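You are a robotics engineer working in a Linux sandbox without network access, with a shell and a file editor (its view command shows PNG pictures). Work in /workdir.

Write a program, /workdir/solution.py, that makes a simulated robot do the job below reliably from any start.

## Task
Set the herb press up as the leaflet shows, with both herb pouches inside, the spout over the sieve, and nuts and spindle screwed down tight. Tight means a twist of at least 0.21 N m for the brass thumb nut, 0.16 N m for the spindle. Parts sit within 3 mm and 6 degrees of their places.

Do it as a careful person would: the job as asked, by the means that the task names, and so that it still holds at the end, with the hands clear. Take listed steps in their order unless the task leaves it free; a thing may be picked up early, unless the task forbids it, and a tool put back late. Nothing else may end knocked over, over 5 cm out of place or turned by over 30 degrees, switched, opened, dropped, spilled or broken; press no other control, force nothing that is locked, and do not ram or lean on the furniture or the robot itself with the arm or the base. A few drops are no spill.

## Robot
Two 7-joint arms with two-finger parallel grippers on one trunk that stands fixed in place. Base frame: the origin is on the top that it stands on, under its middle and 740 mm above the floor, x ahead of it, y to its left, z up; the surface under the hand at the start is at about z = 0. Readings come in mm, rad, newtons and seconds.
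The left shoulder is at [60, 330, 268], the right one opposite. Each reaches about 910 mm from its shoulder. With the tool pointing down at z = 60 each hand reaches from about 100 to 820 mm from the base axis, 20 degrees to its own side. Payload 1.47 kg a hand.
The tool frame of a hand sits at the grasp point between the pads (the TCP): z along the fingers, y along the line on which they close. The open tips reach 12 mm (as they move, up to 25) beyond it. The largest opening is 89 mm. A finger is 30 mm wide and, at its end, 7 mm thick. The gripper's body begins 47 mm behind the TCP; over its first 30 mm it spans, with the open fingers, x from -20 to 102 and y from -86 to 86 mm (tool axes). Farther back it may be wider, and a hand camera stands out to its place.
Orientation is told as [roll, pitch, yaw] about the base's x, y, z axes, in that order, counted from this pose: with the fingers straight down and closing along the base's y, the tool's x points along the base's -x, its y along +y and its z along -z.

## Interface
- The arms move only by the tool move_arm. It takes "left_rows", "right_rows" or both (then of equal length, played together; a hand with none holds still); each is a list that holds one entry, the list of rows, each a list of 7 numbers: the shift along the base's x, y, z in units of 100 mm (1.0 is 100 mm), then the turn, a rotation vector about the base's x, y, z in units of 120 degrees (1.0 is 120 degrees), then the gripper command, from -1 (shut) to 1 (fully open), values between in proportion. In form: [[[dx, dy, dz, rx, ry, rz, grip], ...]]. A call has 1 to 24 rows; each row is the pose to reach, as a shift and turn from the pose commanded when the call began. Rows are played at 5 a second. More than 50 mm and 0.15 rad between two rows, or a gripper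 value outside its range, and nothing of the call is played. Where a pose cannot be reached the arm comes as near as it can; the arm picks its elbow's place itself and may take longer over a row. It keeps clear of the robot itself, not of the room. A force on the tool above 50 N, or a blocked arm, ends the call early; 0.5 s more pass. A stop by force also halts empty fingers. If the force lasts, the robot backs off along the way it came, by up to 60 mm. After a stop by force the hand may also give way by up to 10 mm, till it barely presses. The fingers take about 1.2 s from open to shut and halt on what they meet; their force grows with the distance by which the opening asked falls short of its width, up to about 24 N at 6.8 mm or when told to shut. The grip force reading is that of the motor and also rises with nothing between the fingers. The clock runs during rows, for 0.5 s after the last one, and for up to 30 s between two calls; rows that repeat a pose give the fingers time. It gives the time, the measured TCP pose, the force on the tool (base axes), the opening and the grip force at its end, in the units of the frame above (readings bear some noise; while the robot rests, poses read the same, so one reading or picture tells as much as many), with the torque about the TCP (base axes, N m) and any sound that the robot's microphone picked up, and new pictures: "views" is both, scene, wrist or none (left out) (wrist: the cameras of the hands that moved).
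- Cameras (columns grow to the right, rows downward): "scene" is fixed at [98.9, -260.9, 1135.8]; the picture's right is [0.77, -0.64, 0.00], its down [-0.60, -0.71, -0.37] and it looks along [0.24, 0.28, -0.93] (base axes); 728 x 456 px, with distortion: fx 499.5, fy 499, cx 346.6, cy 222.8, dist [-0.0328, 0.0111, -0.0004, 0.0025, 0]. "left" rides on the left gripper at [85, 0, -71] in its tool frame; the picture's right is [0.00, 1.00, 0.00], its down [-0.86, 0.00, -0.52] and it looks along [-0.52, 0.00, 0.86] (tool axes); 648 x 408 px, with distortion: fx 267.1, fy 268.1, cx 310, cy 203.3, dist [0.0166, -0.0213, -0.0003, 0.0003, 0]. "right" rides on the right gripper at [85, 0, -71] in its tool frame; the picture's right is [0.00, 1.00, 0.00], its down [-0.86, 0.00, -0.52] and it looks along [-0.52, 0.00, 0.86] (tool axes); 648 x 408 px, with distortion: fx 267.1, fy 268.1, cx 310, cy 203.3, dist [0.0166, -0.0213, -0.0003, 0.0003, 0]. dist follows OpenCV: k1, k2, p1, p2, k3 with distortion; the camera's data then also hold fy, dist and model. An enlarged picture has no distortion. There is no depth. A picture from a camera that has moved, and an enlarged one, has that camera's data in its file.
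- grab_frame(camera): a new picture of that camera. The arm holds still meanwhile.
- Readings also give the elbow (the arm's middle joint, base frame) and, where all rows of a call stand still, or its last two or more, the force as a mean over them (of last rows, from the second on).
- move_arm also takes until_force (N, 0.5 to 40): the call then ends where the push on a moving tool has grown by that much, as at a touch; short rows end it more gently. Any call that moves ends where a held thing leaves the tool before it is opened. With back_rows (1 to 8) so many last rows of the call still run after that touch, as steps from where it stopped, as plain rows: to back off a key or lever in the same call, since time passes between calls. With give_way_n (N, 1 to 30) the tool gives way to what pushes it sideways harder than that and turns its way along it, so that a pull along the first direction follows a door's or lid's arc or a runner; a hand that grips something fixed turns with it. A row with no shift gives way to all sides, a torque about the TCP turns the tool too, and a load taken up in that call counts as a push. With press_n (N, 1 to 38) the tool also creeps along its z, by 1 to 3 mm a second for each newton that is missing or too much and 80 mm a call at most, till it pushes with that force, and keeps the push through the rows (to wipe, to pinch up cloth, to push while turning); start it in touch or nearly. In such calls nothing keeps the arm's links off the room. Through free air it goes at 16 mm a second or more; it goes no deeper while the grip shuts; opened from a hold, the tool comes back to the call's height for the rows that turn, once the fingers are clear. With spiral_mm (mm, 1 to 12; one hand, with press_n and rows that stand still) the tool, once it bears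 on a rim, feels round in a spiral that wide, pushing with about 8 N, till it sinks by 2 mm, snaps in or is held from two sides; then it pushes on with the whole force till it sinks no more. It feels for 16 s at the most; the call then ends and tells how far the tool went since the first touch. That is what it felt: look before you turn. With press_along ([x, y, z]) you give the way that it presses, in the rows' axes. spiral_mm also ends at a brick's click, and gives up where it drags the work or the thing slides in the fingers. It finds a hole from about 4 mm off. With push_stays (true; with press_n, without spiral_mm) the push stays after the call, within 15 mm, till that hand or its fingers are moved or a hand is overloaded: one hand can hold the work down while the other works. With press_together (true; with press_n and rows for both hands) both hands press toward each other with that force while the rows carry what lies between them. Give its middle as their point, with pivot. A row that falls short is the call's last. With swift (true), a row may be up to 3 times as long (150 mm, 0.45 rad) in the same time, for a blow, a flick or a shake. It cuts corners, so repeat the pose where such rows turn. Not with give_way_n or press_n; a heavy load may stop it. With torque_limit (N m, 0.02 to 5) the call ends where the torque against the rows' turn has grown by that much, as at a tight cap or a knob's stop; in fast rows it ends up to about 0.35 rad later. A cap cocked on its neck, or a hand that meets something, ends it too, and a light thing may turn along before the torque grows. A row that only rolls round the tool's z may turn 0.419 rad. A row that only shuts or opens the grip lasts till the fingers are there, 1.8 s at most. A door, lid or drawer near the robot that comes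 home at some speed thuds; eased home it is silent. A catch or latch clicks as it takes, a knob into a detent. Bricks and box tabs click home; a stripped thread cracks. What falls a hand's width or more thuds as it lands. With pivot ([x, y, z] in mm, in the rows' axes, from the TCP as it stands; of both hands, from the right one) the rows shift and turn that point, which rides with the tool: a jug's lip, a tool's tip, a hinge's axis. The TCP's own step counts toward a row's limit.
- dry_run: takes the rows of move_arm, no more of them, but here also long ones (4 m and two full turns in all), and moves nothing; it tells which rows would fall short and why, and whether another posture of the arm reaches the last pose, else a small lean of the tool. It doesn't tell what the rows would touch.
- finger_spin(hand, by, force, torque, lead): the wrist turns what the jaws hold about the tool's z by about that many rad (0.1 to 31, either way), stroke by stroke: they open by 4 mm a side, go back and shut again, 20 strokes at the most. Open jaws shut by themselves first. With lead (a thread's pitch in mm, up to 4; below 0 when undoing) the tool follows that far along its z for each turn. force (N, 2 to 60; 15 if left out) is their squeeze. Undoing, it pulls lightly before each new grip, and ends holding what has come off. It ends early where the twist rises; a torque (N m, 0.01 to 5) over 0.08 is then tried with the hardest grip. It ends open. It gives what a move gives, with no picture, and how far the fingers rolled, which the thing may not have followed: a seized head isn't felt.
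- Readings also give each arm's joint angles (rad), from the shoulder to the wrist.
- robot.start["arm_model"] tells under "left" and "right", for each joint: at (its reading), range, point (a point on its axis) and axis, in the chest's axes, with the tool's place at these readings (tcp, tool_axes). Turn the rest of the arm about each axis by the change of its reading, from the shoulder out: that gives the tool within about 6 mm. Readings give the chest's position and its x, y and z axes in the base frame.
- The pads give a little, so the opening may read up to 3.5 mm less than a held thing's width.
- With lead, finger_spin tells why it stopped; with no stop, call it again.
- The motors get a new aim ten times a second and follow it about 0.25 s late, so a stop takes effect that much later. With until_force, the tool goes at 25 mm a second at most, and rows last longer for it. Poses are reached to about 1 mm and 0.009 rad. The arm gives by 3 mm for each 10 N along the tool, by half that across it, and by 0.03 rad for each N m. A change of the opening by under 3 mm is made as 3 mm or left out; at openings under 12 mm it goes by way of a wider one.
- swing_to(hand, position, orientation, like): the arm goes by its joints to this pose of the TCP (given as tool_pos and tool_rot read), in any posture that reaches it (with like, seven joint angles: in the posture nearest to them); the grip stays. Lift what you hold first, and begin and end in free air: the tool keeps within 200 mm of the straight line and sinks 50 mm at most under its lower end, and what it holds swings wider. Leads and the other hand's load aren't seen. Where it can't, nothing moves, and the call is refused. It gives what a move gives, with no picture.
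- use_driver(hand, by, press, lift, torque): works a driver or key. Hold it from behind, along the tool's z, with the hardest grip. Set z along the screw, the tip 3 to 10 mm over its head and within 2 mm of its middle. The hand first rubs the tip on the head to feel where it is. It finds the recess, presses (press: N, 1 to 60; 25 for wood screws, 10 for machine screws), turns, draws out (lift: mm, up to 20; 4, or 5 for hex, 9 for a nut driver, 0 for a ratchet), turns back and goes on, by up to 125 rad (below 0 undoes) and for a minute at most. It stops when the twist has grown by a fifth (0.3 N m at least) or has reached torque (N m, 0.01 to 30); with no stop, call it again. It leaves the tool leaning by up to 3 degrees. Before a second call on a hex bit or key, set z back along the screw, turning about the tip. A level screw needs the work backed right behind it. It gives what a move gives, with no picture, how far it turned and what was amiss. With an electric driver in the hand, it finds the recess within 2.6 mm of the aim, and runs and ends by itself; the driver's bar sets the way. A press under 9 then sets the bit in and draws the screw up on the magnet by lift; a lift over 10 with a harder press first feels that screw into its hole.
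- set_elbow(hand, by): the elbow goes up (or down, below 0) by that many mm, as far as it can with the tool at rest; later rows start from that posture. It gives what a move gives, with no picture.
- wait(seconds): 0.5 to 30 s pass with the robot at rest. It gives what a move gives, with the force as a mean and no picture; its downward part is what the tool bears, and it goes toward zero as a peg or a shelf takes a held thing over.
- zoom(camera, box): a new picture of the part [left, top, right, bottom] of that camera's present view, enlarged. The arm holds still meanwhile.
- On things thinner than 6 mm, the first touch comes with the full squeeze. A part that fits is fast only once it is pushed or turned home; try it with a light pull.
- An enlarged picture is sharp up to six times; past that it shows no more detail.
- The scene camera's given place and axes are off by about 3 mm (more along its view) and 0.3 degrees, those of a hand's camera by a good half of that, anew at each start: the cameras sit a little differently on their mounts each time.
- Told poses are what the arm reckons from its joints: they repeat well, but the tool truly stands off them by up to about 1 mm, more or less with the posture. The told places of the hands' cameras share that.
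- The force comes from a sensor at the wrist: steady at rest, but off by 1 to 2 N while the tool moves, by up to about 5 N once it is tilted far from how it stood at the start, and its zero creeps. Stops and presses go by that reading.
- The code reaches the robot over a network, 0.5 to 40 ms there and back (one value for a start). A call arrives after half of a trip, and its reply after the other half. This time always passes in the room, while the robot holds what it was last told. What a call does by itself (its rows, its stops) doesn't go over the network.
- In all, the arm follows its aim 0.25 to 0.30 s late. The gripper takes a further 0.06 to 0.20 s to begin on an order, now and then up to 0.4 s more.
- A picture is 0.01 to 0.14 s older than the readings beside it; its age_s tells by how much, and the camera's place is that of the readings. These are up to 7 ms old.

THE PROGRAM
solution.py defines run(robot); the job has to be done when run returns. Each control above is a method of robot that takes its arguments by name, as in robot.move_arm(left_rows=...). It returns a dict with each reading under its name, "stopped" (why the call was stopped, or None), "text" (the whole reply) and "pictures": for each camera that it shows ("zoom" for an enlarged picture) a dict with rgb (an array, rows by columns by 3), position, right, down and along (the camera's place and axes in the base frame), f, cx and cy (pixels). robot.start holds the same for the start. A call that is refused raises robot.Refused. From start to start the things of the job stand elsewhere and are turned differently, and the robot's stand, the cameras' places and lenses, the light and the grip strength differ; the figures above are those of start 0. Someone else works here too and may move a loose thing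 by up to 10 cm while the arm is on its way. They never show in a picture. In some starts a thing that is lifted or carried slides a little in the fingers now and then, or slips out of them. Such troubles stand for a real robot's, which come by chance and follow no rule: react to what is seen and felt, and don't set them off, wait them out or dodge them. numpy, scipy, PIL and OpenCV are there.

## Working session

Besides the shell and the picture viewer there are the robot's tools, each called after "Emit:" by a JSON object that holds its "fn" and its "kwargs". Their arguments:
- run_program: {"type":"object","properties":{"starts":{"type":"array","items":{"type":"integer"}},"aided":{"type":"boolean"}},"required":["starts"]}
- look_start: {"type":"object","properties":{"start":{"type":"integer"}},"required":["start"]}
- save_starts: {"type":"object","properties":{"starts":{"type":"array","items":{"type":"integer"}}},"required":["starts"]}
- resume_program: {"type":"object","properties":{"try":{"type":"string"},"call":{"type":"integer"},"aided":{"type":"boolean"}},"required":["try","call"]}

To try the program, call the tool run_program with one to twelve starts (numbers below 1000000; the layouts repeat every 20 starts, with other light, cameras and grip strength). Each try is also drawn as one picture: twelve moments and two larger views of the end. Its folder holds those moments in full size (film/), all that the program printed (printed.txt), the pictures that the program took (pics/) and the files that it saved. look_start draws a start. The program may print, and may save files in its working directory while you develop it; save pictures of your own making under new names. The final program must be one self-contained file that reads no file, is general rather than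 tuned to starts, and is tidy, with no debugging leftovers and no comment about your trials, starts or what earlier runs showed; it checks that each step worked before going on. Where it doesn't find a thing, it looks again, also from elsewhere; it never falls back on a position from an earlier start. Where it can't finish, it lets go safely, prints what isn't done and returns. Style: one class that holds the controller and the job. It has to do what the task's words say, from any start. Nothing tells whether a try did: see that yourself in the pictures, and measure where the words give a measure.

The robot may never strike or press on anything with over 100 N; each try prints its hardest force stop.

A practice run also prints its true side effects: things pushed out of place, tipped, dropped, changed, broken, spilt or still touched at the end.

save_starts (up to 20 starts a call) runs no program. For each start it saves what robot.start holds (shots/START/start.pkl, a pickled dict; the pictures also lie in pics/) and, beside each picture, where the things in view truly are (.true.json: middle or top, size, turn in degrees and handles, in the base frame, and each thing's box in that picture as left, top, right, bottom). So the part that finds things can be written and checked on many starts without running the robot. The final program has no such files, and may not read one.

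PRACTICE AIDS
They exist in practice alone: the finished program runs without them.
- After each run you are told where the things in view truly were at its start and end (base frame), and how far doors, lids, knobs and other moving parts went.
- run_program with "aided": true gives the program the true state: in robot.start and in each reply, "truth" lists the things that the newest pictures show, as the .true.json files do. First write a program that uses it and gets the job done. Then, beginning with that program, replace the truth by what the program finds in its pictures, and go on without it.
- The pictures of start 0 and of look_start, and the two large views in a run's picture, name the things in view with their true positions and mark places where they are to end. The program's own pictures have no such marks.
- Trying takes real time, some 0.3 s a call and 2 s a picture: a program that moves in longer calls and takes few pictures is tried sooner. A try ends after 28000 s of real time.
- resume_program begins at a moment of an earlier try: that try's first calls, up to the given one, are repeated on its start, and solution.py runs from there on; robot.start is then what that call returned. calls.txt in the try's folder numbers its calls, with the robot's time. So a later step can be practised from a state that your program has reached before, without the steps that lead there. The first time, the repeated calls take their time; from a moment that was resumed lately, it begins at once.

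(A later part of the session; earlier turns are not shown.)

```bash
cd /workdir; cat src/00_head.py src/14_steps.py
```

```text
import functools
import itertools
from types import SimpleNamespace as Rec

import cv2
import numpy as np
from scipy import ndimage
from scipy.spatial.transform import Rotation

HANDS = ("left", "right")
OTHER = {"left": "right", "right": "left"}
UP = np.array([0.0, 0.0, 1.0])
DOWNWARD = np.diag([-1.0, 1.0, -1.0])       # tool axes at roll = pitch = yaw = 0
FULL_OPENING = 89.0

# Balls that cover the right arm with all joints at zero: link, x, y, z from the shoulder, radius.
# The left arm is its mirror image.
ARM_BALLS = np.array([
    (0, 0, 0, -230, 62), (0, 0, 0, -160, 52), (1, 0, 0, -80, 52), (1, 0, 15, 0, 60),
    (2, 0, 85, 0, 60), (2, 0, 85, 60, 54), (2, 0, 55, 125, 58), (2, 0, 0, 150, 54), (2, 0, 0, 195, 50),
    (3, 25, 0, 245, 52), (3, 52, 5, 293, 60), (4, 52, -85, 293, 56), (4, 25, -85, 345, 50),
    (4, -10, -50, 400, 56), (4, -25, 0, 420, 52), (4, -25, 0, 470, 47), (5, -25, -15, 520, 48),
    (5, -25, -55, 575, 44), (5, -25, -60, 635, 46), (6, -25, 0, 635, 50), (6, -101, 0, 625, 50),
    (6, -101, 0, 690, 42)], float)
HAND_BALLS = np.array([(0, 0, -90, 90), (0, 0, -20, 70), (85, 0, -85, 40)], float)
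PARKED_BALLS = np.array([(0, 0, -230, 62), (0, 0, -160, 52), (0, 0, -80, 52), (0, 0, 0, 135), (0, 0, 110, 125)], float)
ARM_MARGIN = 14.0
WRIST_ROLL = 2.8
SWIVELS = (0.0, 0.45, -0.45, 0.9, -0.9)
TRAVEL_FLOOR = 50.0                         # swings pass over loose parts, wherever these may have been put


def require(condition, complaint):
    if not condition:
        raise RuntimeError(complaint)


def turn(vector):
    """Rotation matrix of a rotation vector."""
    return Rotation.from_rotvec(vector).as_matrix()


def yawed(angle):
    return turn(UP * angle)


def turn_between(first, second):
    """Rotation vector that takes the first axes to the second."""
    return Rotation.from_matrix(second @ np.swapaxes(first, -1, -2)).as_rotvec()


def pose(axes, origin):
    matrix = np.eye(4)
    matrix[:3, :3], matrix[:3, 3] = axes, origin
    return matrix


def heading(matrix):
    return np.arctan2(matrix[1, 0], matrix[0, 0])


def lean(matrix):
    """Angle between the z axis and the vertical."""
    return np.arccos(np.clip(matrix[2, 2], -1, 1))


def shifted(matrix, shift):
    return pose(matrix[:3, :3], matrix[:3, 3] + shift)


def apply(matrix, points):
    return np.asarray(points, float) @ matrix[:3, :3].T + matrix[:3, 3]


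def box(xs, ys, zs, frame=np.eye(4)):
    spans = np.array([xs, ys, zs], float)
    return Rec(round=False, bore=0, frame=frame @ pose(np.eye(3), spans.mean(1)), half=np.ptp(spans, axis=1) / 2)


def cylinder(radius, zs, x=0, y=0, bore=0, frame=np.eye(4)):
    solid = box((x - radius, x + radius), (y - radius, y + radius), zs, frame)
    solid.round, solid.bore = True, bore
    return solid


def placed(matrix, solids):
    return [Rec(**{**vars(solid), "frame": matrix @ solid.frame}) for solid in solids]


def distance_to(solid, points):
    """Signed distance of points from a box or cylinder."""
    local = np.abs((points - solid.frame[:3, 3]) @ solid.frame[:3, :3])
    x, y, z = local[..., 0], local[..., 1], local[..., 2] - solid.half[2]
    if solid.round:
        radius = np.hypot(x, y)
        x = np.maximum(radius - solid.half[0], solid.bore - radius if solid.bore else -np.inf)
        return np.hypot(np.maximum(x, 0), np.maximum(z, 0)) + np.minimum(np.maximum(x, z), 0)
    x, y = x - solid.half[0], y - solid.half[1]
    outside = np.sqrt(np.maximum(x, 0) ** 2 + np.maximum(y, 0) ** 2 + np.maximum(z, 0) ** 2)
    return outside + np.minimum(np.maximum(np.maximum(x, y), z), 0)


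def ball_gap(first, first_radii, second, second_radii):
    """The least gap between two sets of balls, for each row of such sets."""
    squares = (first ** 2).sum(-1)[..., None] + (second ** 2).sum(-1)[..., None, :] - 2 * first @ np.swapaxes(second, -1, -2)
    return (np.sqrt(np.abs(squares)) - np.reshape(first_radii, (-1, 1)) - second_radii).min((-1, -2))


def surface_points(solid, step):
    """Points on the edges and faces of a solid, about step apart."""
    ticks = [np.linspace(-h, h, int(np.ceil(2 * h / step)) + 1) for h in solid.half]
    if solid.round:
        angles = np.linspace(0, 2 * np.pi, max(8, 3 * len(ticks[0])), endpoint=False)
        points = np.array([(solid.half[0] * np.cos(a), solid.half[0] * np.sin(a), z)
                           for a in angles for z in ticks[2]])
    else:
        points = np.array(list(itertools.product(*ticks)))
        points = points[np.isclose(np.abs(points), solid.half).any(1)]
    return apply(solid.frame, points)


def tip_reach(opening):
    """How far the finger tips stand beyond the TCP: they swing on 55 mm links."""
    return np.sqrt(55.0 ** 2 - (opening / 2 - 9) ** 2) - 30.0


def hand_solids(opening):
    """The hand in tool axes; the two finger ends come first."""
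    inner, tip = opening / 2, tip_reach(opening)
    layers = [(15, inner, inner + 7, tip - 12, tip), (15, inner, inner + 14, tip - 45, tip - 12),
              (19, inner / 2, inner + 26, -60, tip - 45), (10, 40, inner / 2 + 64, -88, -42)]
    fingers = [box((-x, x), (side * y0, side * y1), (z0, z1)) for x, y0, y1, z0, z1 in layers for side in (1, -1)]
    return fingers + [box((-21, 21), (-54, 54), (-78, -47)), box((-32, 32), (-52, 52), (-150, -78)),
                      cylinder(42, (-180, -120)), box((-62, -30), (-19, 19), (-126, -90)),
                      box((74, 114), (-17, 17), (-104, -62)), box((30, 80), (-8, 8), (-140, -90))]


@functools.cache
def hand_points(opening):
    return [surface_points(solid, 11 if i < 4 else 24) for i, solid in enumerate(hand_solids(opening))]




def at(x, y, z, yaw=0.0):
    return pose(yawed(yaw), (x, y, z))


def twists(count):
    return [at(0, 0, 0, 2 * np.pi * k / count) for k in range(count)]


# How parts are held: the width between the fingers, how far over the part's foot their tips stay, by how much
# they open to let go, and in how many ways round its axis the part is the same to them.
HOLDS = {kind: Rec(width=width, tip=tip, release=release, twists=twists(count))
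         for kind, (width, tip, release, count) in {
             "beaker": (44, 17, 11, 18), "sieve": (46.8, 10.5, 11, 18), "pan": (5, 10, 11, 1),
             "disc": (49, 4, 4.5, 18), "sleeve": (58, 38, 11, 18), "pouch": (46.2, 9, 11, 18),
             "plunger": (22, 19, 11, 18), "crossbar": (28, 2.5, 11, 2), "nut": (29.4, 4.5, 11, 18),
             "spindle": (46, 71, 14, 6)}.items()}


# Where a part can be gripped when it does not stand: heights on its axis, each with the part's width there.
WAISTS = {"beaker": ((18, 44), (9, 44), (27, 44)), "sieve": ((15, 46.8), (11.5, 46.8)), "disc": ((4.5, 49), (1, 49), (7, 49)),
          "sleeve": ((31, 58), (45, 58), (17, 58)), "pouch": ((10, 46.2),), "plunger": ((25, 22), (31, 22), (4, 50)),
          "nut": ((10.5, 29.4), (7.5, 29.4), (13.5, 29.4)), "spindle": ((79, 50), (49, 11))}


def upright_grasps(kind, tilts=(0.0,)):
    """Grasps on a part that stands upright, with the tool leaning by the tilts about the closing line."""
    hold, grasps = HOLDS[kind], []
    if kind == "pan":
        spots = [at(0, 0, 0, a) @ at(0, side, 0) for a in np.arange(0, 6.2, np.pi / 8) for side in (44, -44)]
        spots = [spot for spot in spots if spot[0, 3] < 30]
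    else:
        spots = [at(0, 0, 0, np.pi / 2 if kind == "crossbar" else 0)]
    for spot, tilt in itertools.product(spots, tilts):
        corner = 0 if kind == "pan" else np.clip(45 * tilt, -9, 9)     # leaning fingers grip near their lower corner
        edge = pose(turn([0, tilt, 0]), (hold.tip + (15 - abs(corner)) * abs(np.sin(tilt))) * UP)
        tool = spot @ edge @ pose(DOWNWARD, (-corner, 0, tip_reach(hold.width)))
        grasps.append(Rec(tool=tool, width=hold.width, cost=6 * abs(tilt)))
    return grasps


def slant_grasp(height, width, slant, cost, depth=10.0, corner=0.0):
    """A grasp across a round part, the fingers pointing by the slant away from its foot.

    That height of the part's axis lies so deep between the pads, and so far from their middle toward a corner.
    """
    tool = pose(turn([0, slant, 0]), height * UP) @ pose(DOWNWARD, (0, 0, 0)) @ at(-corner, 0, depth - tip_reach(width))
    return Rec(tool=tool, width=width, cost=cost)


# The lying spindle is stood up by its knob's rim. Where the rim has no room beside it, it is pinched by its faces.
KNOB_GRASPS = [slant_grasp(*WAISTS["spindle"][0], side * slant, rank + 2 * (side > 0))
               for rank, slant in enumerate((0.8, 1.0, 0.6, 1.2)) for side in (1, -1)]
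KNOB_PINCHES = [Rec(tool=at(0, 0, 79, roll) @ pose(turn([0, -np.pi / 2, 0]), (9 + tip_reach(15), 0, 0)) @ at(0, 0, 0, side),
                    width=15, cost=1.5 + abs(roll)) for roll in (0, 0.3, -0.3) for side in (np.pi / 2, -np.pi / 2)]


@functools.cache
def turning_grasps(kind):
    """All slanting grasps that leave a part free of the hand's body; the less firm, the higher their cost."""
    grasps = []
    for (rank, (height, width)), (depth, corner) in itertools.product(
            enumerate(WAISTS[kind]), ((10, 0), (8, 7), (8, -7), (5, 10), (5, -10))):
        for slant in np.radians(np.arange(-170, 180, 10)):
            grasp = slant_grasp(height, width, slant, 0.5 * rank + 0.02 * corner ** 2, depth, corner)
            points = apply(grasp.tool, np.vstack(hand_points(round(width + 6))))
            if min(distance_to(solid, points).min() for solid in SHAPES[kind].solids) > 2:
                grasps.append(grasp)
    return grasps + (KNOB_PINCHES if kind == "spindle" else [])


def grasps_between(kind, place, rest):
    """For each width of the part, the best grasps with which it can be taken as it lies and laid down in that rest."""
    ends = [[end @ twist for twist in twists_of(kind, end)[:2]] for end in (place, rest)]

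    def cost(grasp):
        tools = [[way @ grasp.tool for way in end] for end in ends]
        return grasp.cost + sum(min([(np.pi - lean(tool)) ** 2 for tool in end if from_above(tool, grasp.width)],
                                    default=np.inf) for end in tools)

    grasps = sorted((grasp for grasp in turning_grasps(kind) if cost(grasp) < np.inf), key=cost)
    return [[grasp for grasp in grasps if grasp.width == width][:10] for width in dict.fromkeys(g.width for g in grasps)]


def landings(kind):
    """The ways to lay a part down, the nearest to its usual one first. From a lean it settles upright."""
    shape = SHAPES[kind]
    if kind == "spindle":
        return shape.rests[:1]
    leans = ((0.3, 4), (1.2, 20)) if kind == "disc" else ((0.3, 4),)
    return (shape.rests[:1] + [shifted(tipped(shape.bounds, shape.middle, tilt), gap * UP) for tilt, gap in leans]
            + [shifted(rest, 4 * UP) for rest in shape.rests[1:]])


def from_above(tool, width):
    """Whether the hand at this pose points down rather than sideways and stays off the bench."""
    heights = [points @ tool[2, :3] + tool[2, 3] for points in hand_points(round(width))]
    return lean(tool) > 1.9 and min(map(np.min, heights[:4])) > 1 and min(map(np.min, heights[4:])) > 4


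def twists_of(kind, place):
    """The turns about its axis in which a part can be gripped: a lying one only with the fingers side by side."""
    if abs(place[2, 2]) > 0.98:
        return HOLDS[kind].twists
    return [at(0, 0, 0, np.arctan2(place[2, 1], place[2, 0]) + half) for half in (0, np.pi)]


def make_step(seat, mouth, slack, support, ways=18, drop=0.0, aside=0.0, base="frame", thread=None):
    """Where a part goes, from the base, in so many ways round its axis.

    Its foot meets the support at the height of the mouth. It is let go drop over its seat, or up to slack higher.
    While its seat is sighted it waits aside by so much.
    """
    return Rec(seat=seat, seats=[seat @ twist for twist in twists(ways)], depth=mouth - seat[2, 3] - drop,
               slack=slack, support=support, drop=drop, aside=aside, base=base, thread=thread)


# A thread's pitch, the twist to tighten it with, and from what height over its seat the part may begin to bear.
NUT_THREAD = Rec(pitch=1.25, torque=0.28, bears=0.8)
SPINDLE_THREAD = Rec(pitch=4.0, torque=0.23, bears=3.0)

# Sideways shifts with which a part is tried on its seat.
PECKS = np.array([np.zeros(3)] + [yawed(k * np.pi / 3)[0] for k in (0, 3, 1, 4, 2, 5)])
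HOVER = 24.0
STEPS = {
    "beaker": make_step(at(BEAKER_X, 0, 14.5), 18, 1.8, "frame", aside=-15),
    "sieve": make_step(at(BEAKER_X, 0, 41), 50.5, 3, "beaker", aside=-15),
    "pan": make_step(at(0, 0, 65.2, np.pi), 69, 2.2, "frame", ways=1),
    "disc": make_step(at(0, 0, 69.2), 75.5, 1.8, "pan", drop=2.6),
    "sleeve": make_step(at(0, 0, 69.5), 78.5, 3, "disc"),
    "pouch 1": make_step(at(0, 0, 78.6), 131.5, 2, "sleeve", drop=47),
    "pouch 2": make_step(at(0, 0, 98.6), 131.5, 2, "sleeve", drop=27),
    "plunger": make_step(at(0, 0, 118.6), 131.5, 5, "sleeve"),
    "crossbar": make_step(at(0, 0, 165), 190, 2.5, "frame", ways=2, aside=45),
    "nut 1": make_step(at(0, -POST_Y, 181), 190, 3, "frame", drop=7, thread=NUT_THREAD),
    "nut 2": make_step(at(0, POST_Y, 181), 190, 3, "frame", drop=7, thread=NUT_THREAD),
    "spindle": make_step(at(0, 0, 156), 183, 6, "crossbar", drop=21, thread=SPINDLE_THREAD),
}
INTO_HOLE = make_step(at(0, 0, 4), 30, 8, "block", base="block")
```

```bash
cd /workdir; cat src/50_job.py
```

```text
    # ------------------------------------------------------------------ planning

    def options(self, hand, routes, points, opening, ignore):
        """The hand's options for routes at whose start its camera should see the points."""
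        options = self.rate(hand, routes, opening, ignore=ignore, alone=True)
        screens = [solid for solid in self.screens(*ignore) if distance_to(solid, points[0]) < 110]
        for option in options:
            option.cost += 8 * hidden(screens, points, apply(option.route[0], self.lens[hand].seat[:3, 3]), 0).mean()
        return options

    def ways_to_take(self, hand, name, grasps, spare):
        """The hand's options for gripping a part, with the fingers opened so much wider than it."""
        place, shape = self.places[name], SHAPES[kind_of(name)]
        ways = [(grasp, twist) for grasp in grasps for twist in twists_of(kind_of(name), place)
                if from_above(place @ twist @ grasp.tool, grasp.width)]
        if not ways:
            return []
        heights = apply(place, shape.bounds)[:, 2]
        rise = max(80 - heights.min(), heights.max() + 55 - (place @ grasps[0].tool)[2, 3])
        routes = [[shifted(place @ twist @ grasp.tool, share * rise * UP) for share in (1, 0.5, 0)] for grasp, twist in ways]
        below = self.in_press if heights.min() > 10 else []
        options = self.options(hand, routes, apply(place, shape.patch[0, ::3]), grasps[0].width + spare,
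                               (name, "bench", "block", *below) if heights.min() > 2 else (name, "bench"))
        for option in options:
            (option.grasp, option.twist), option.rise, option.spare = ways[option.index], rise, spare
        return options

    def ways_to_put(self, hand, name, grasps, step):
        """The hand's options for bringing a part that it holds by one of the grasps to one of the step's seats."""
        base = self.places.get(step.base, np.eye(4))
        ways = [(grasp, seat) for grasp in grasps for seat in step.seats if from_above(seat @ grasp.tool, grasp.width)]
        if not ways:
            return []
        wait = (step.drop + step.depth + HOVER) * UP
        routes = [[shifted(base @ seat @ grasp.tool, lift) for lift in (wait + [step.aside, 0, 0], wait, step.drop * UP)]
                  for grasp, seat in ways]
        mouth = apply(base @ step.seat, ring(20, step.drop + step.depth + 1)[0, ::4])
        options = self.options(hand, routes, mouth, grasps[0].width + 10, (name, "bench", *self.in_press))
        for option in options:
            (option.grasp, option.seat), option.step = ways[option.index], step
            option.cost += 3 * abs(option.joints[0, 6] * self.chains[hand].sense + 2.5) if step.thread else 0     # a wrist wound back
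        return options

    def plans(self, name, families, step, spare=16):
        """Pairs of a way to take the part and a way to put it down, the best first. A family's grasps share a width."""
        pairs = []
        for hand, grasps in itertools.product(HANDS, families):
            takes = self.ways_to_take(hand, name, grasps, spare)
            puts = self.ways_to_put(hand, name, grasps, step) if takes else []
            pairs += [(take, put) for take in takes for put in puts if take.grasp is put.grasp]
        return sorted(pairs, key=lambda pair: pair[0].cost + pair[1].cost + pair[0].grasp.cost
                      + 0.1 * np.abs(pair[0].joints[0] - pair[1].joints[0]).sum())

    def plans_ahead(self, name):
        """Plans that bring a part to its seat, or the lying spindle into the block's hole."""
        place = self.places[name]
        if name == "spindle" and lean(place) > 0.3:
            return self.plans(name, [KNOB_GRASPS], INTO_HOLE, 18)
        return self.plans(name, [upright_grasps(kind_of(name))], STEPS[name])

    def free_step(self, name, rest):
        """A step that lays a part in that rest on free spots of the bench, before or beside the press."""
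        shape, frame, screens = SHAPES[kind_of(name)], self.places["frame"][:3, 3], self.screens(name)
        rolls = twists_of(kind_of(name), rest) if abs(rest[2, 2]) < 0.98 else [np.eye(4)]
        spots, seats = grid((140, 300, 0), 20) + [370, frame[1] / 2, 0], []
        room = np.min([distance_to(solid, spots + 15 * UP) for solid in screens], axis=0)
        worth = np.minimum(room, 110) - 0.12 * np.linalg.norm(spots - frame, axis=1) + self.rng.uniform(0, 10, len(spots))
        for _ in range(4):
            spot = spots[worth.argmax()]
            worth[np.linalg.norm(spots - spot, axis=1) < 90] = -np.inf
            seats += [at(*spot) @ twist @ rest @ roll for twist in twists(8) for roll in rolls]
        step = make_step(seats[0], seats[0][2, 3] + 55, 6, None, base=None)
        step.seats = [seat for seat in seats
                      if min(distance_to(solid, apply(seat, shape.bounds)).min() for solid in screens) > 18]
        return step

    def leads_on(self, name, seat):
        """Whether the part could well be brought ahead from that seat."""
        place = self.places[name]
        self.note(name, seat)
        plans = self.plans_ahead(name)
        self.note(name, place)
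        return any(min(take.gap, 3 * put.gap) > 12 for take, put in plans)

    def plan_relocation(self, name):
        """A plan that moves a part to a spot from where it can be brought ahead, or at least turns it that way."""
        kind, place = kind_of(name), self.places[name]
        for rest in landings(kind):
            if lean(rest) > lean(place) + 0.25:
                break
            step, usual = self.free_step(name, rest), rest is SHAPES[kind].rests[0]
            families = (grasps_between(kind, place, rest) if lean(place) > 0.2
                        else [upright_grasps(kind, (0, 0.15, -0.15, 0.3, -0.3, 0.5, -0.5, 0.7, -0.7))])
            for spare in (16, 8):
                plans = self.plans(name, families, step, spare)
                for _ in range(8):
                    if plans and (not usual or self.leads_on(name, plans[0][1].seat)):
                        return plans[0]
                    plans = [plan for plan in plans if plan[1].seat is not plans[0][1].seat]
        return None

    # ------------------------------------------------------------------ taking and placing

    def resight(self, name, way):
        """Check that the part is still where it was. Gives the tool's pose for gripping it."""
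        place = self.sight_part(self.look(way.hand, apply(self.places[name], SHAPES[kind_of(name)].bounds), 20), name)
        if place is None:
            self.forget(name)
            raise RuntimeError("it is no longer where it was")
        self.note(name, place)
        way.twist = min(twists_of(kind_of(name), place), key=lambda twist: np.linalg.norm(
            turn_between(way.route[0][:3, :3], (place @ twist @ way.grasp.tool)[:3, :3])))
        return place @ way.twist @ way.grasp.tool

    def take(self, name, way):
        """From over a part: look at it from close by, grip it and lift it."""
        hand, width = way.hand, way.grasp.width
        self.set_opening(hand, width + way.spare)
        grip = self.resight(name, way)
        self.glide(hand, shifted(grip, way.rise * UP))
        require(self.glide(hand, grip, until_force=5), "the fingers met something on the way down")
        closer = self.resight(name, way)
        if np.linalg.norm(closer[:3, 3] - grip[:3, 3]) > 1.5:
            require(self.glide(hand, closer, until_force=4), "the fingers met something beside it")
        self.set_opening(hand, width - 4 if kind_of(name) == "pouch" else 0)
        self.trace("   grip", self.opening(hand), self.reading[hand + "_finger_force"], self.force(hand), self.tool(hand)[:3, 3] - grip[:3, 3])
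        origin = self.places[name] @ way.twist
        off = np.linalg.inv(self.tool(hand)) @ origin @ way.grasp.tool      # the pads square and centre the part
        place = pose(turn(turn_between(np.eye(3), off[:3, :3]) * [0, 1, 0]), off[:3, 3] * [1, 0, 1]) @ np.linalg.inv(way.grasp.tool)
        self.forget(name)
        self.held = Rec(name=name, hand=hand, grasp=way.grasp, origin=origin, place=place)
        self.load[hand] = placed(place, SHAPES[kind_of(name)].solids)
        require(self.holding(), "the fingers did not close on it")
        require(self.nudge(hand, way.rise * UP) and self.holding(), "it slipped while it was lifted")
        self.trace("   lifted", self.opening(hand), self.reading[hand + "_finger_force"], self.force(hand))

    def holding(self):
        """Whether the fingers stand as they do on the part that they took."""
        held = self.held
        under, over = (7, 4) if held.name == "spindle" else (3.5, 3)
        return -under < self.opening(held.hand) - held.grasp.width < over

    def line_up(self, way):
        """Sight the held part and its seat together. Gives the tool's pose for where the part is let go."""
        hand, step, shape = way.hand, way.step, SHAPES[kind_of(self.held.name)]
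        base = self.places.get(step.base, np.eye(4))
        shot = self.look(hand, np.vstack([apply(self.tool(hand) @ self.held.place, shape.bounds),
                                          apply(base @ way.seat, ring(45, step.drop + step.depth)[0])]), 8)
        place = self.sight_load(shot)
        screens = placed(place, shape.solids)
        if step.base:
            base = self.sight_base(shot, step.base, screens)
        target = shifted(self.places.get(step.base, base) @ way.seat, (step.drop + base[2, 3]) * UP)
        if len(step.seats) > 2:
            target[:3, :3] = turn(np.cross(place[:3, 2], target[:3, 2])) @ place[:3, :3]
        return target @ np.linalg.inv(self.held.place)

    def lower(self, way, spread):
        """Try the held part on the middle of its support and on spots so far round it. True if it got in.

        Once it is in, it is slid to its proper place, so that small errors do not add up from part to part.
        """
        hand, step = way.hand, way.step
        goal, middle = self.line_up(way), np.zeros(3)
        if step.support in self.in_press:
            middle[:2] = (self.places[step.support] - self.places["frame"] @ step.seat)[:2, 3]
        self.glide(hand, shifted(goal, middle + (step.depth + HOVER) * UP))
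        beyond = 0 if step.drop and not step.thread else 3
        for aside in middle + spread * PECKS:
            if not self.glide(hand, shifted(goal, aside + (step.depth + 4) * UP), until_force=4):
                return False
            self.glide(hand, shifted(goal, aside - beyond * UP), step=1.2, until_force=3)
            self.trace("   down", aside, self.tool(hand)[:3, 3] + self.lens[hand].offset - goal[:3, 3], self.force(hand), self.opening(hand))
            require(self.holding(), "it slipped over its seat")
            if self.tool(hand)[2, 3] < goal[2, 3] + step.slack:
                if not step.thread and np.linalg.norm(aside) > 0.6:
                    self.nudge(hand, 0.2 * UP - aside, step=0.5, until_force=3)
                return True
            self.nudge(hand, 4 * UP)
        return False

    def start_thread(self, hand):
        """Press the held part on its thread and turn it as far as the wrist goes. True if it then withstands a pull."""
        room = WRIST_ROLL - self.wrist(hand)
        for _ in range(2):
            pivot = (self.tool(hand) @ self.held.place - self.tool(hand))[:3, 3]
            self.nudge(hand, (0, 0, 0), -room / 2 * UP, press_n=4, press_along=[0, 0, -1], pivot=pivot.tolist(),
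                       torque_limit=0.15)
            self.trace("   turned", (self.tool(hand) @ self.held.place)[:3, 3], self.joints(hand)[6], self.force(hand), self.reading[hand + "_moment"])
        caught = not self.nudge(hand, 5 * UP, step=1, until_force=3)
        self.trace("   pulled", caught, (self.tool(hand) @ self.held.place)[:3, 3], self.force(hand))
        return caught

    def let_go(self, rise):
        hand = self.held.hand
        self.set_opening(hand, self.opening(hand) + HOLDS[kind_of(self.held.name)].release)
        self.held = self.load[hand] = None
        self.nudge(hand, rise * UP)
        self.trace("   let go", self.opening(hand), self.force(hand))

    def put(self, way):
        """Carry the held part to its seat, set it in and draw the hand back."""
        hand, name, step = way.hand, self.held.name, way.step
        for attempt in range(3):
            self.go(hand, way.joints)
            require(self.holding(), "it slipped on the way")
            if self.lower(way, 1 + 0.6 * attempt) and (not step.thread or self.start_thread(hand)):
                place = self.tool(hand) @ self.held.place
                self.let_go(min(step.depth, 15) + 45)
                return self.note(name, place if step.thread else shifted(place, -step.drop * UP))
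            self.nudge(hand, (way.route[0] - self.tool(hand))[2, 3] * UP, until_force=8)
        raise RuntimeError("it does not go into its seat")

    def recover(self):
        """After a trouble: put down what is still held, and raise the hands."""
        if self.held:
            hand, name = self.held.hand, self.held.name
            self.call("wait", seconds=1.0)
            self.last_seen[name] = self.tool(hand)[:3, 3]
            if not self.holding():
                self.let_go(0)
        for hand in HANDS:
            if self.tool(hand)[2, 3] < 110:
                self.nudge(hand, (110 - self.tool(hand)[2, 3]) * UP, until_force=8)
        if self.held:
            hand, name = self.held.hand, self.held.name
            grasp, origin = self.held.grasp, self.held.origin
            steps = [self.free_step(name, rest) for rest in landings(kind_of(name))]
            steps = [INTO_HOLE] if name == "spindle" and abs(grasp.tool[2, 2]) > 0.9 else steps
            steps.append(make_step(origin, origin[2, 3] + 55, 6, None, ways=1, base=None))
            ways = next(filter(None, (self.ways_to_put(hand, name, [grasp], step) for step in steps)), None)
            require(ways, "there is no spot to put it down")
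            self.put(min(ways, key=lambda way: way.cost))

    # ------------------------------------------------------------------ the job

    def sits(self, hand, name):
        """Whether a part sits in its seat; if it sits askew there, it stays noted where it is.

        A part that is a little off centre is set in once more, and then left as it is.
        """
        if STEPS[name].thread:
            if self.sight_screwed(hand, name) is not None:
                return True
        else:
            tolerance = 4 if name in self.off_centre else 2.5
            for attempt in range(3):
                hand = self.hover_seat(name) if attempt else hand
                if self.sight_seated(hand, name, [0], 2.8, (1.5, 1.5, 0.4, 0.02, 0.02, 0.05)):
                    off = self.off_seat(name)
                    if np.hypot(*off[:2, 3]) < tolerance and lean(off) < 0.07 and (name != "pan" or abs(heading(off)) < 0.06):
                        return True
                    self.off_centre.add(name)
        if not self.sight_seated(hand, name, np.arange(0, 15, 1.5), 7, (3, 3, 2, 0.08, 0.08, 0.1)):
            self.forget(name)
        return False

    def install(self, name):
        """Put a part in its place, by way of the block's hole or a better spot if need be."""
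        self.recover()
        hand = None
        for _ in range(7):
            spot = self.last_seen.get(name, np.zeros(3))
            if spot[2] > 25 and np.linalg.norm((spot - self.seat_of(name)[:3, 3])[:2]) < 60:
                if self.sits(hand or self.hover_seat(name), name):
                    return self.in_press.append(name)
                print(f"{name}: it does not sit right")
            if name not in self.places:
                self.look_for(name)
            plans = self.plans_ahead(name)
            plan = plans[0] if plans and plans[0][0].gap > 8 else self.plan_relocation(name) or next(iter(plans), None)
            require(plan, "no arm can take it")
            take, put = plan
            hand = take.hand
            self.trace("take", name, hand, round(take.gap), round(put.gap), put.step.base, take.joints[0], put.joints[0])
            self.go(hand, np.vstack([take.joints, put.joints]))
            self.take(name, take)
            self.put(put)
            if lean(put.seat) > 0.2:
                self.forget(name)       # it may roll or settle
        raise RuntimeError("no arm can bring it to its seat")

    def reach_thread(self, name):
        """Bring open fingers round a part on its thread. Gives the hand, and how high the part stands over its seat."""
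        hold, grasp = HOLDS[kind_of(name)], upright_grasps(kind_of(name))[0].tool
        routes = [[shifted(self.places[name] @ twist @ grasp, lift * UP) for lift in (50, 0)] for twist in hold.twists]
        ways = [way for hand in HANDS for way in self.rate(hand, routes, hold.width + 14, ignore=self.in_press, alone=True)]
        require(ways, "no arm reaches it")
        way = min(ways, key=lambda way: way.cost)
        hand, rolled = way.hand, np.tile(way.joints[0], (5, 1))
        rolled[1:, 6] = (-3, -1, 1, 3)
        self.go(hand, rolled)
        self.set_opening(hand, hold.width + hold.release)
        height = self.sight_screwed(hand, name)
        require(height is not None, "it does not show on its thread")
        self.go(hand, rolled)
        grips = [at(*self.places[name][:3, 3], heading(self.places[name])) @ twist @ grasp for twist in hold.twists]
        grip = min(grips, key=lambda grip: np.linalg.norm(turn_between(self.tool(hand)[:3, :3], grip[:3, :3])))
        self.glide(hand, shifted(grip, 25 * UP))
        require(self.glide(hand, grip, until_force=5), "the fingers met something on the way down")
        return hand, height

    def tighten(self, name):
        """Screw a part whose thread has caught down: in long strokes while it runs freely, then to its twist."""
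        hold, thread = HOLDS[kind_of(name)], STEPS[name].thread
        hand, height = self.reach_thread(name)
        free = (height - thread.bears) / thread.pitch * 2 * np.pi
        while free > 1:
            self.roll(hand, -np.floor((self.wrist(hand) + WRIST_ROLL) / (np.pi / 3)) * np.pi / 3)
            self.set_opening(hand, 0)
            stroke = min(free, WRIST_ROLL - self.wrist(hand))
            self.trace("   shut", self.opening(hand), self.force(hand), self.reading[hand + "_moment"])
            free = free - stroke if self.roll(hand, stroke, thread.pitch, torque_limit=0.15) else 0
            self.trace("   stroke", round(stroke, 2), round(free, 1), self.tool(hand)[:3, 3], self.wrist(hand), self.force(hand), self.reading[hand + "_moment"])
            self.set_opening(hand, hold.width + hold.release)
        for _ in range(3):
            stopped = self.call("finger_spin", hand=hand, by=16, force=20, torque=thread.torque, lead=thread.pitch)["stopped"]
            self.trace("   spun", self.tool(hand)[:3, 3], self.reading[hand + "_tool_rot"], self.opening(hand), self.reading["text"].split("\n")[-3:])
            if stopped:
                break
        self.aim[hand] = self.tool(hand)
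        self.probe(hand, name)
        self.set_opening(hand, hold.width + hold.release)
        self.nudge(hand, 50 * UP)
        height = self.sight_screwed(hand, name)
        require(stopped and "twist" in stopped, "it did not come tight")
        require(height is not None and height < thread.bears + 1.5, "it binds before it is down")

    def persist(self, action, subject, tries=3):
        """Do something, and do it again while it goes wrong."""
        for left in reversed(range(tries)):
            try:
                return action(subject)
            except RuntimeError as trouble:
                print(f"{subject}: {trouble}")
                self.trace("ERROR", subject, trouble)
                if not left:
                    raise

    def withdraw(self):
        """Bring both hands well clear of the press."""
        for hand in HANDS:
            if np.linalg.norm((self.tool(hand) - self.places["frame"])[:2, 3]) < 200:
                self.overview(hand, self.places["frame"][1, 3] + (300 if hand == "left" else -240), near=True)

    def run(self):
        undone = list(STEPS)
        try:
            self.survey()
            for name, step in STEPS.items():
                self.trace("STEP", name)
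                self.persist(self.install, name, tries=6)
                if step.thread:
                    self.persist(self.tighten, name)
                undone.remove(name)
        except RuntimeError as trouble:
            print(f"Not done: {', '.join(undone)} ({trouble})")
        try:
            self.recover()
        except RuntimeError as trouble:
            print(f"A part could not be put down: {trouble}")
        if "frame" in self.places:
            self.withdraw()
        if not undone:
            print("The herb press is set up and screwed down tight.")


def run(robot):
    HerbPress(robot).run()
```

```bash
cd /workdir; cat src/20_arm.py
```

```text
class HerbPress:
    """Assembles the herb press with whichever arm suits each step."""

    def __init__(self, robot):
        self.robot = robot
        self.reading = robot.start
        self.chains = {hand: self.zero_chain(hand) for hand in HANDS}
        self.grip = {hand: 1.0 for hand in HANDS}
        self.mount = {hand: np.eye(4) for hand in HANDS}
        self.load = {hand: None for hand in HANDS}
        self.aim = {hand: self.tool(hand) for hand in HANDS}
        self.lens = {hand: Rec(seat=np.linalg.inv(self.tool(hand)) @ camera_pose(picture), focal=picture["f"],
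                               centre=np.array([picture["cx"], picture["cy"]]),
                               size=np.array(picture["rgb"].shape[1::-1]), offset=np.zeros(3), rows=0.6 * np.eye(7)[3:6])
                     for hand, picture in robot.start["pictures"].items() if hand in HANDS}
        self.places = {}
        self.last_seen = {}
        self.in_press = []
        self.off_centre = set()
        self.held = None
        self.solids = {"mast": [cylinder(48, (0, 90), x=-5), box((-110, 78), (-26, 26), (70, 125)),
                                cylinder(24, (0, 640), frame=pose(turn([0, -0.253, 0]), [-6, 0, 110])),
                                box((-210, -50), (-90, 90), (690, 900))]}
        self.rng = np.random.default_rng(0)

    # ------------------------------------------------------------------ arm model

    def zero_chain(self, hand):
        """The arm's joint axes, tool and covering balls with all joints at zero."""
        model = self.robot.start["arm_model"][hand]
        points = np.array(model["point"], float) + self.robot.start["chest position"]
        axes = np.array(model["axis"], float)
        axes /= np.linalg.norm(axes, axis=1, keepdims=True)
        tool = pose(Rotation.from_matrix(np.array(model["tool_axes"]).T).as_matrix(),
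                    np.add(model["tcp"], self.robot.start["chest position"]))
        for i, angle in enumerate(model["at"]):
            back = turn(-angle * axes[i])
            undo = pose(back, points[i] - back @ points[i])
            points[i:], axes[i:], tool = apply(undo, points[i:]), axes[i:] @ back.T, undo @ tool
        mirror = [1, -1 if hand == "left" else 1, 1]
        return Rec(points=points, axes=axes, tool=tool, limits=np.array(model["range"], float),
                   balls=points[0] + ARM_BALLS[:, 1:4] * mirror, sense=np.sign(axes[6] @ tool[:3, 2]))

    def links(self, hand, joints):
        """For each row of joint angles the poses of base and links; the last one is the tool's."""
        chain = self.chains[hand]
        poses = np.tile(np.eye(4), (len(joints), 9, 1, 1))
        for i in range(7):
            step = np.tile(np.eye(4), (len(joints), 1, 1))
            step[:, :3, :3] = turn(joints[:, i:i + 1] * chain.axes[i])
            step[:, :3, 3] = chain.points[i] - step[:, :3, :3] @ chain.points[i]
            poses[:, i + 1] = poses[:, i] @ step
        poses[:, 8] = poses[:, 7] @ chain.tool
        return poses

    def solve(self, hand, targets, seeds, keep_swivel=True):
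        """Joint angles for tool poses, and which of them are reached well inside the joints' ranges."""
        chain, joints = self.chains[hand], np.array(seeds, float)
        for _ in range(30):
            poses = self.links(hand, joints)
            error = np.hstack([(targets[:, :3, 3] - poses[:, 8, :3, 3]) / 300,
                               turn_between(poses[:, 8, :3, :3], targets[:, :3, :3])])
            reached = np.abs(error).max(1) < 3e-4
            if reached.all():
                break
            axes = np.einsum("nkij,kj->nki", poses[:, :7, :3, :3], chain.axes)
            points = np.einsum("nkij,kj->nki", poses[:, :7, :3, :3], chain.points) + poses[:, :7, :3, 3]
            rates = np.concatenate([np.cross(axes, poses[:, 8:, :3, 3] - points) / 300, axes], 2)
            if keep_swivel:
                rates[:, 2] = 0
            normal = np.swapaxes(rates, 1, 2) @ rates + 1e-3 * np.eye(6)
            step = (rates @ np.linalg.solve(normal, error[..., None]))[..., 0]
            joints += step / np.maximum(1, np.abs(step).max(1, keepdims=True) / 0.5)
        joints = (joints + np.pi) % (2 * np.pi) - np.pi
        inside = ((joints > chain.limits[:, 0] + 0.07) & (joints < chain.limits[:, 1] - 0.07)).all(1)
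        return joints, reached & inside & (joints[:, 3] > 0.62)

    def postures(self, hand, targets, swivels):
        """Elbow-up postures for each tool pose and each angle of the upper arm's roll joint."""
        chain = self.chains[hand]
        targets = np.repeat(targets, len(swivels), 0)
        wrist = targets[:, :3, 3] - 247 * targets[:, :3, 2] - chain.points[0]
        bearing = np.arctan2(wrist[:, 1], wrist[:, 0])
        heading = np.arctan2(-targets[:, 0, 1], targets[:, 1, 1])
        seeds = np.tile([0, -0.2, 0, 2.0, 0, 1.3, 0], (len(targets), 1))
        seeds[:, 2] = np.tile(swivels, len(targets) // len(swivels))
        seeds[:, 0] = bearing * chain.axes[0, 2] - seeds[:, 2]
        seeds[:, 6] = (bearing - heading) * chain.axes[0, 2] - np.pi
        return self.solve(hand, targets, seeds)

    def ball_centres(self, hand, poses):
        links = poses[:, ARM_BALLS[:, 0].astype(int)]
        return np.einsum("nkij,kj->nki", links[..., :3, :3], self.chains[hand].balls) + links[..., :3, 3]

    def outline(self, hand, joints):
        """Centres and radii of balls that cover arm and hand, for each row of joint angles."""
        poses = self.links(hand, joints)
        centres = HAND_BALLS[:, :3] @ np.swapaxes(poses[:, 8, :3, :3], 1, 2) + poses[:, 8:, :3, 3]
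        return (np.concatenate([self.ball_centres(hand, poses), centres], 1),
                np.concatenate([ARM_BALLS[:, 4], HAND_BALLS[:, 3]]))

    def cloud(self, tools, opening, load):
        """Points all over hand and load for each tool pose; those of the finger ends come first."""
        local = np.vstack(hand_points(round(opening)) + [surface_points(solid, 14) for solid in load or []])
        return local @ np.swapaxes(tools[:, :3, :3], 1, 2) + tools[:, None, :3, 3]

    def clearance(self, hand, joints, opening, load=None, ignore=(), alone=False):
        """For each row of joint angles, how far arm, hand and load stay from all that is known.

        With alone, only the other arm's column and shoulder count, for the rest of it can make way.
        """
        if len(joints) > 200:
            return np.concatenate([self.clearance(hand, part, opening, load, ignore, alone)
                                   for part in np.array_split(joints, len(joints) // 200 + 1)])
        poses = self.links(hand, joints)
        balls, radii = self.ball_centres(hand, poses), ARM_BALLS[:, 4] + ARM_MARGIN
        points = self.cloud(poses[:, 8], opening, load)
        first = sum(map(len, hand_points(round(opening))[:4])) if "bench" in ignore else 0
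        least = np.minimum((balls[:, 4:, 2] - radii[4:]).min(1), points[:, first:, 2].min(1))
        for name, solids in self.solids.items():
            for solid in solids if name not in ignore else []:
                least = np.minimum(least, (distance_to(solid, balls[:, 4:]) - radii[4:]).min(1))
                near = distance_to(solid, poses[:, 8, :3, 3]) < 230
                least[near] = np.minimum(least[near], distance_to(solid, points[near]).min(1))
        if alone:
            centres, sizes = self.chains[OTHER[hand]].points[0] + PARKED_BALLS[:, :3], PARKED_BALLS[:, 3]
        else:
            (centres,), sizes = self.outline(OTHER[hand], self.joints(OTHER[hand])[None])
        return np.min([least, ball_gap(points[:, ::4], 0, balls[:, :9], radii[:9]),
                       ball_gap(balls[:, 17:], radii[17:], balls[:, :7], ARM_BALLS[:7, 4]),
                       ball_gap(balls, radii, centres, sizes + ARM_MARGIN),
                       ball_gap(points[:, ::4], 0, centres, sizes + ARM_MARGIN)], axis=0)

    def rate(self, hand, routes, opening, load=None, ignore=(), alone=False):
        """The best posture for each route (a row of tool poses): its joints all along, its clearance and its cost."""
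        routes, count = np.array(routes), len(SWIVELS)
        joints, valid = self.postures(hand, routes[:, 0], SWIVELS)
        index, track = np.nonzero(valid)[0] // count, joints[valid][:, None]
        for step in range(1, routes.shape[1]):
            if len(index):
                joints, valid = self.solve(hand, routes[index, step], track[:, -1], keep_swivel=False)
                index, track = index[valid], np.concatenate([track, joints[:, None]], 1)[valid]
        if not len(index):
            return []
        gaps = self.clearance(hand, track.reshape(-1, 7), opening, load, ignore, alone).reshape(len(index), -1)
        costs = (np.maximum(0, 1 - gaps / 22) ** 2).max(1) * 12 + (np.maximum(0, 1 - gaps / 45) ** 2).mean(1) * 2
        costs += 0.3 * np.abs(track[:, 0, 2]) + 0.12 * np.abs(track[:, 0] - self.joints(hand)).sum(1)
        spare = np.minimum(track - self.chains[hand].limits[:, 0], self.chains[hand].limits[:, 1] - track)
        costs += 4 * np.maximum(0, 1 - spare / 0.25).max((1, 2))
        costs += self.rng.uniform(0, 0.3, len(costs))
        best = [min(np.nonzero(index == i)[0], key=costs.__getitem__) for i in np.unique(index)]
        options = [Rec(hand=hand, index=index[i], route=routes[index[i]], joints=track[i], gap=gaps[i].min(),
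                       cost=costs[i]) for i in best]
        return sorted((option for option in options if option.gap > 2), key=lambda option: option.cost)

    # ------------------------------------------------------------------ motion

    def call(self, name, **arguments):
        try:
            reply = getattr(self.robot, name)(**arguments)
        except self.robot.Refused as refusal:
            raise RuntimeError(f"{name} was refused: {refusal}") from refusal
        self.trace("  call", name, reply) if reply.get("stopped") else None
        if "t" in reply and "left_tool_pos" in reply:
            self.reading = reply
        return reply

    def joints(self, hand):
        return np.array(self.reading[hand + "_joint angles"], float)

    def tool(self, hand):
        axes = Rotation.from_euler("xyz", self.reading[hand + "_tool_rot"]).as_matrix() @ DOWNWARD
        return pose(axes, self.reading[hand + "_tool_pos"])

    def opening(self, hand):
        return self.reading[hand + "_grip_width"]

    def force(self, hand):
        return np.array(self.reading[hand + "_ft_force"], float)

    def play(self, hand, steps, **options):
        """Play (shift, rotation vector) steps with the present grip. False if something stopped them."""
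        rows = [[*map(float, np.divide(shift, 100)), *map(float, np.divide(spin, 2 * np.pi / 3)), self.grip[hand]]
                for shift, spin in steps]
        stopped = self.call("move_arm", **{hand + "_rows": [rows]}, **options)["stopped"]
        shift, spin = steps[-1]
        aim = pose(turn(spin) @ self.aim[hand][:3, :3], self.aim[hand][:3, 3] + shift)
        astray = np.linalg.norm(aim[:3, 3] - self.tool(hand)[:3, 3]) > 6
        self.aim[hand] = self.tool(hand) if stopped or astray or "press_n" in options else aim
        return not stopped

    def nudge(self, hand, shift, spin=(0, 0, 0), step=25.0, swing=0.12, **options):
        """Move the tool along a straight line, by step mm and swing rad a row if the call has rows enough."""
        shift, spin = np.asarray(shift, float), np.asarray(spin, float)
        count = int(np.ceil(np.clip(max(np.linalg.norm(shift) / step, np.linalg.norm(spin) / swing), 1, 23)))
        shares = [(k + 1) / count for k in range(count)] + [1.0]
        return self.play(hand, [(shift * share, spin * share) for share in shares], **options)

    def wrist(self, hand):
        """How far the wrist has rolled about the tool's z, in the sense that tightens."""
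        return self.joints(hand)[6] * self.chains[hand].sense

    def roll(self, hand, angle, pitch=0.0, **options):
        """Roll the tool about its z, following a thread of that pitch. False if something stopped it."""
        half = self.aim[hand][:3, 2] * angle / 2
        return all(self.nudge(hand, half * pitch / (2 * np.pi), half, swing=0.36, **options) for _ in range(2))

    def glide(self, hand, target, **options):
        """Move the tool straight to a pose that its camera has given."""
        aim = shifted(self.aim[hand], self.lens[hand].offset)
        return self.nudge(hand, target[:3, 3] - aim[:3, 3], turn_between(aim[:3, :3], target[:3, :3]), **options)

    def set_opening(self, hand, opening):
        self.grip[hand] = float(np.clip(2 * opening / FULL_OPENING - 1, -1, 1))
        self.nudge(hand, (0, 0, 0))

    def lifted(self, hand, postures, height):
        """The postures with the tool brought up to at least that height, where the arm can do so."""
        tools = self.links(hand, postures)[:, 8]
        tools[:, 2, 3] = np.maximum(tools[:, 2, 3], height)
        joints, valid = self.solve(hand, tools, postures)
        return np.where(valid[:, None], joints, postures)

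    def find_way(self, hand, goal):
        """Joint-space waypoints to the goal: straight, else over the top, else by a detour."""
        start, opening, load = self.joints(hand), self.opening(hand), self.load[hand]

        def measure(joints):
            """Clearance, height of the lowest point over the travel floor, and where the hand is, seen from above."""
            lowest = self.cloud(self.links(hand, joints)[:, 8], opening, load)[..., 2].min(1)
            return (self.clearance(hand, joints, opening, load), lowest - TRAVEL_FLOOR,
                    self.outline(hand, joints)[0][:, -len(HAND_BALLS):, :2])

        def clear(margin, *stops):
            """Whether the way keeps the margin. Near tight ends it need only widen as the hand moves aside."""
            for first, last in zip(stops, stops[1:]):
                gaps, heights, spots = measure(np.linspace(first, last, int(np.abs(last - first).max() / 0.035) + 2))
                aside = np.linalg.norm(spots[:, None] - end_spots, axis=3).max(2)
                needed = np.maximum(end_gaps + 0.15 * aside, np.minimum(end_gaps + aside, 5)).min(1) - 2
                if (gaps < np.minimum(needed, margin)).any() or \
                        (heights < np.minimum((end_heights + aside).min(1) - 2, 18)).any():
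                    return False
            return True

        end_gaps, end_heights, end_spots = measure(np.array([start, goal]))
        require(end_gaps[1] > 0, f"the {hand} arm has no room where it is to go")
        if clear(18, start, goal):
            return [goal]
        limits = self.chains[hand].limits
        for margin, detours in ((18, 0), (18, 40), (10, 0), (6, 120)):
            for height in (140, 190, 240, 290, 350, 420):
                first, last = self.lifted(hand, np.array([start, goal]), height)
                if not clear(margin, last, goal):
                    continue
                if load and not detours:        # a load stays low for as long as it can
                    vias = start + np.outer((0.7, 0.5, 0.3), last - start)
                    low = self.links(hand, vias)[:, 8]
                    low[:, 2, 3] = self.tool(hand)[2, 3]
                    vias, valid = self.solve(hand, low, vias)
                    for via in vias[valid]:
                        if clear(margin, start, via, last):
                            return [via, last, goal]
                if not clear(margin, start, first):
                    continue
                if not detours and clear(margin, first, last):
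                    return [first, last, goal]
                vias = (first + last) / 2 + self.rng.normal(size=(detours + 1, 7)) * [.4, .4, .4, .4, .2, .3, .6]
                vias = np.clip(vias, limits[:, 0] + 0.12, limits[:, 1] - 0.12)
                vias = vias[self.clearance(hand, vias, opening, load) > margin]
                for via in sorted(vias, key=lambda q: np.abs(2 * q - first - last).sum())[:detours // 8]:
                    if clear(margin, first, via, last):
                        return [first, via, last, goal]
        raise RuntimeError(f"the {hand} arm finds no clear way")

    def carry(self, hand, joints):
        """Follow the way to a near posture at a gentle pace, so that a load that slips is not flung."""
        def steps(count):
            tools = self.links(hand, np.linspace(self.joints(hand), joints, count + 1))[:, 8]
            return np.stack([(tools - self.aim[hand])[:, :3, 3], turn_between(self.aim[hand][:3, :3], tools[:, :3, :3])], 1)

        count = int(np.ceil((np.linalg.norm(np.diff(steps(20), axis=0), axis=2) * 20 / [24, 0.13]).max()))
        if count > 18:
            self.carry(hand, (self.joints(hand) + joints) / 2)
            return self.carry(hand, joints)
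        require(self.play(hand, steps(count)[1:]), f"the {hand} arm was stopped on its way")

    def travel(self, hand, goal):
        """Swing to a posture along a checked way."""
        for waypoint in self.find_way(hand, goal):
            start = self.joints(hand)
            change = np.abs(waypoint - start)
            count = int(np.ceil(max(change[:6].max() / 0.7, change[6] / 2.0))) if change.max() > 0.01 else 0
            for k in range(count):
                joints = start + (waypoint - start) * (k + 1) / count
                if self.load[hand]:
                    self.carry(hand, joints)
                    if np.abs(self.joints(hand) - joints).max() < 0.08:
                        continue
                tool = self.links(hand, joints[None])[0, 8]
                angles = Rotation.from_matrix(tool[:3, :3] @ DOWNWARD).as_euler("xyz")
                stopped = self.call("swing_to", hand=hand, position=tool[:3, 3].tolist(),
                                    orientation=angles.tolist(), like=joints.tolist())["stopped"]
                self.aim[hand] = self.tool(hand) if stopped else tool
                require(not stopped, f"the {hand} arm was stopped on its way")

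    def make_way(self, hand, postures):
        """Park the other arm clear of the hand's way through these postures, unless it is clear already."""
        other, stops = OTHER[hand], np.vstack([self.joints(hand), postures])
        way = np.vstack([np.linspace(start, end, 6) for route in (stops, self.lifted(hand, stops, 290))
                         for start, end in zip(route, route[1:])])
        centres, radii = self.outline(hand, way)
        swivel, tilt, bearing, bend = self.rng.uniform((-1.4, -0.8, -1.6, 0.9), (1.4, 0.4, 1.0, 2.4), (500, 4)).T
        now = self.joints(other)
        joints = np.column_stack([bearing - swivel, tilt, swivel, bend, 0 * tilt, np.pi - tilt - bend, now[6] + 0 * tilt])
        joints = np.vstack([now, joints[self.clearance(other, joints, self.opening(other)) > 22]])
        balls, sizes = self.outline(other, joints)
        gaps = np.min([ball_gap(balls[:, 4:], sizes[4:], some, radii) for some in centres], axis=0)
        costs = 12 * np.abs(joints - now).sum(1) - np.minimum(gaps, 110) + 0.3 * np.maximum(0, 300 - balls[:, -2, 2])
        for i in np.argsort(costs)[:8] if gaps[0] < 70 else ():
            try:
                return self.travel(other, joints[i])
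            except RuntimeError:
                continue

    def go(self, hand, postures):
        """Clear the way for all the postures and swing to the first."""
        self.make_way(hand, postures)
        self.travel(hand, postures[0])
```

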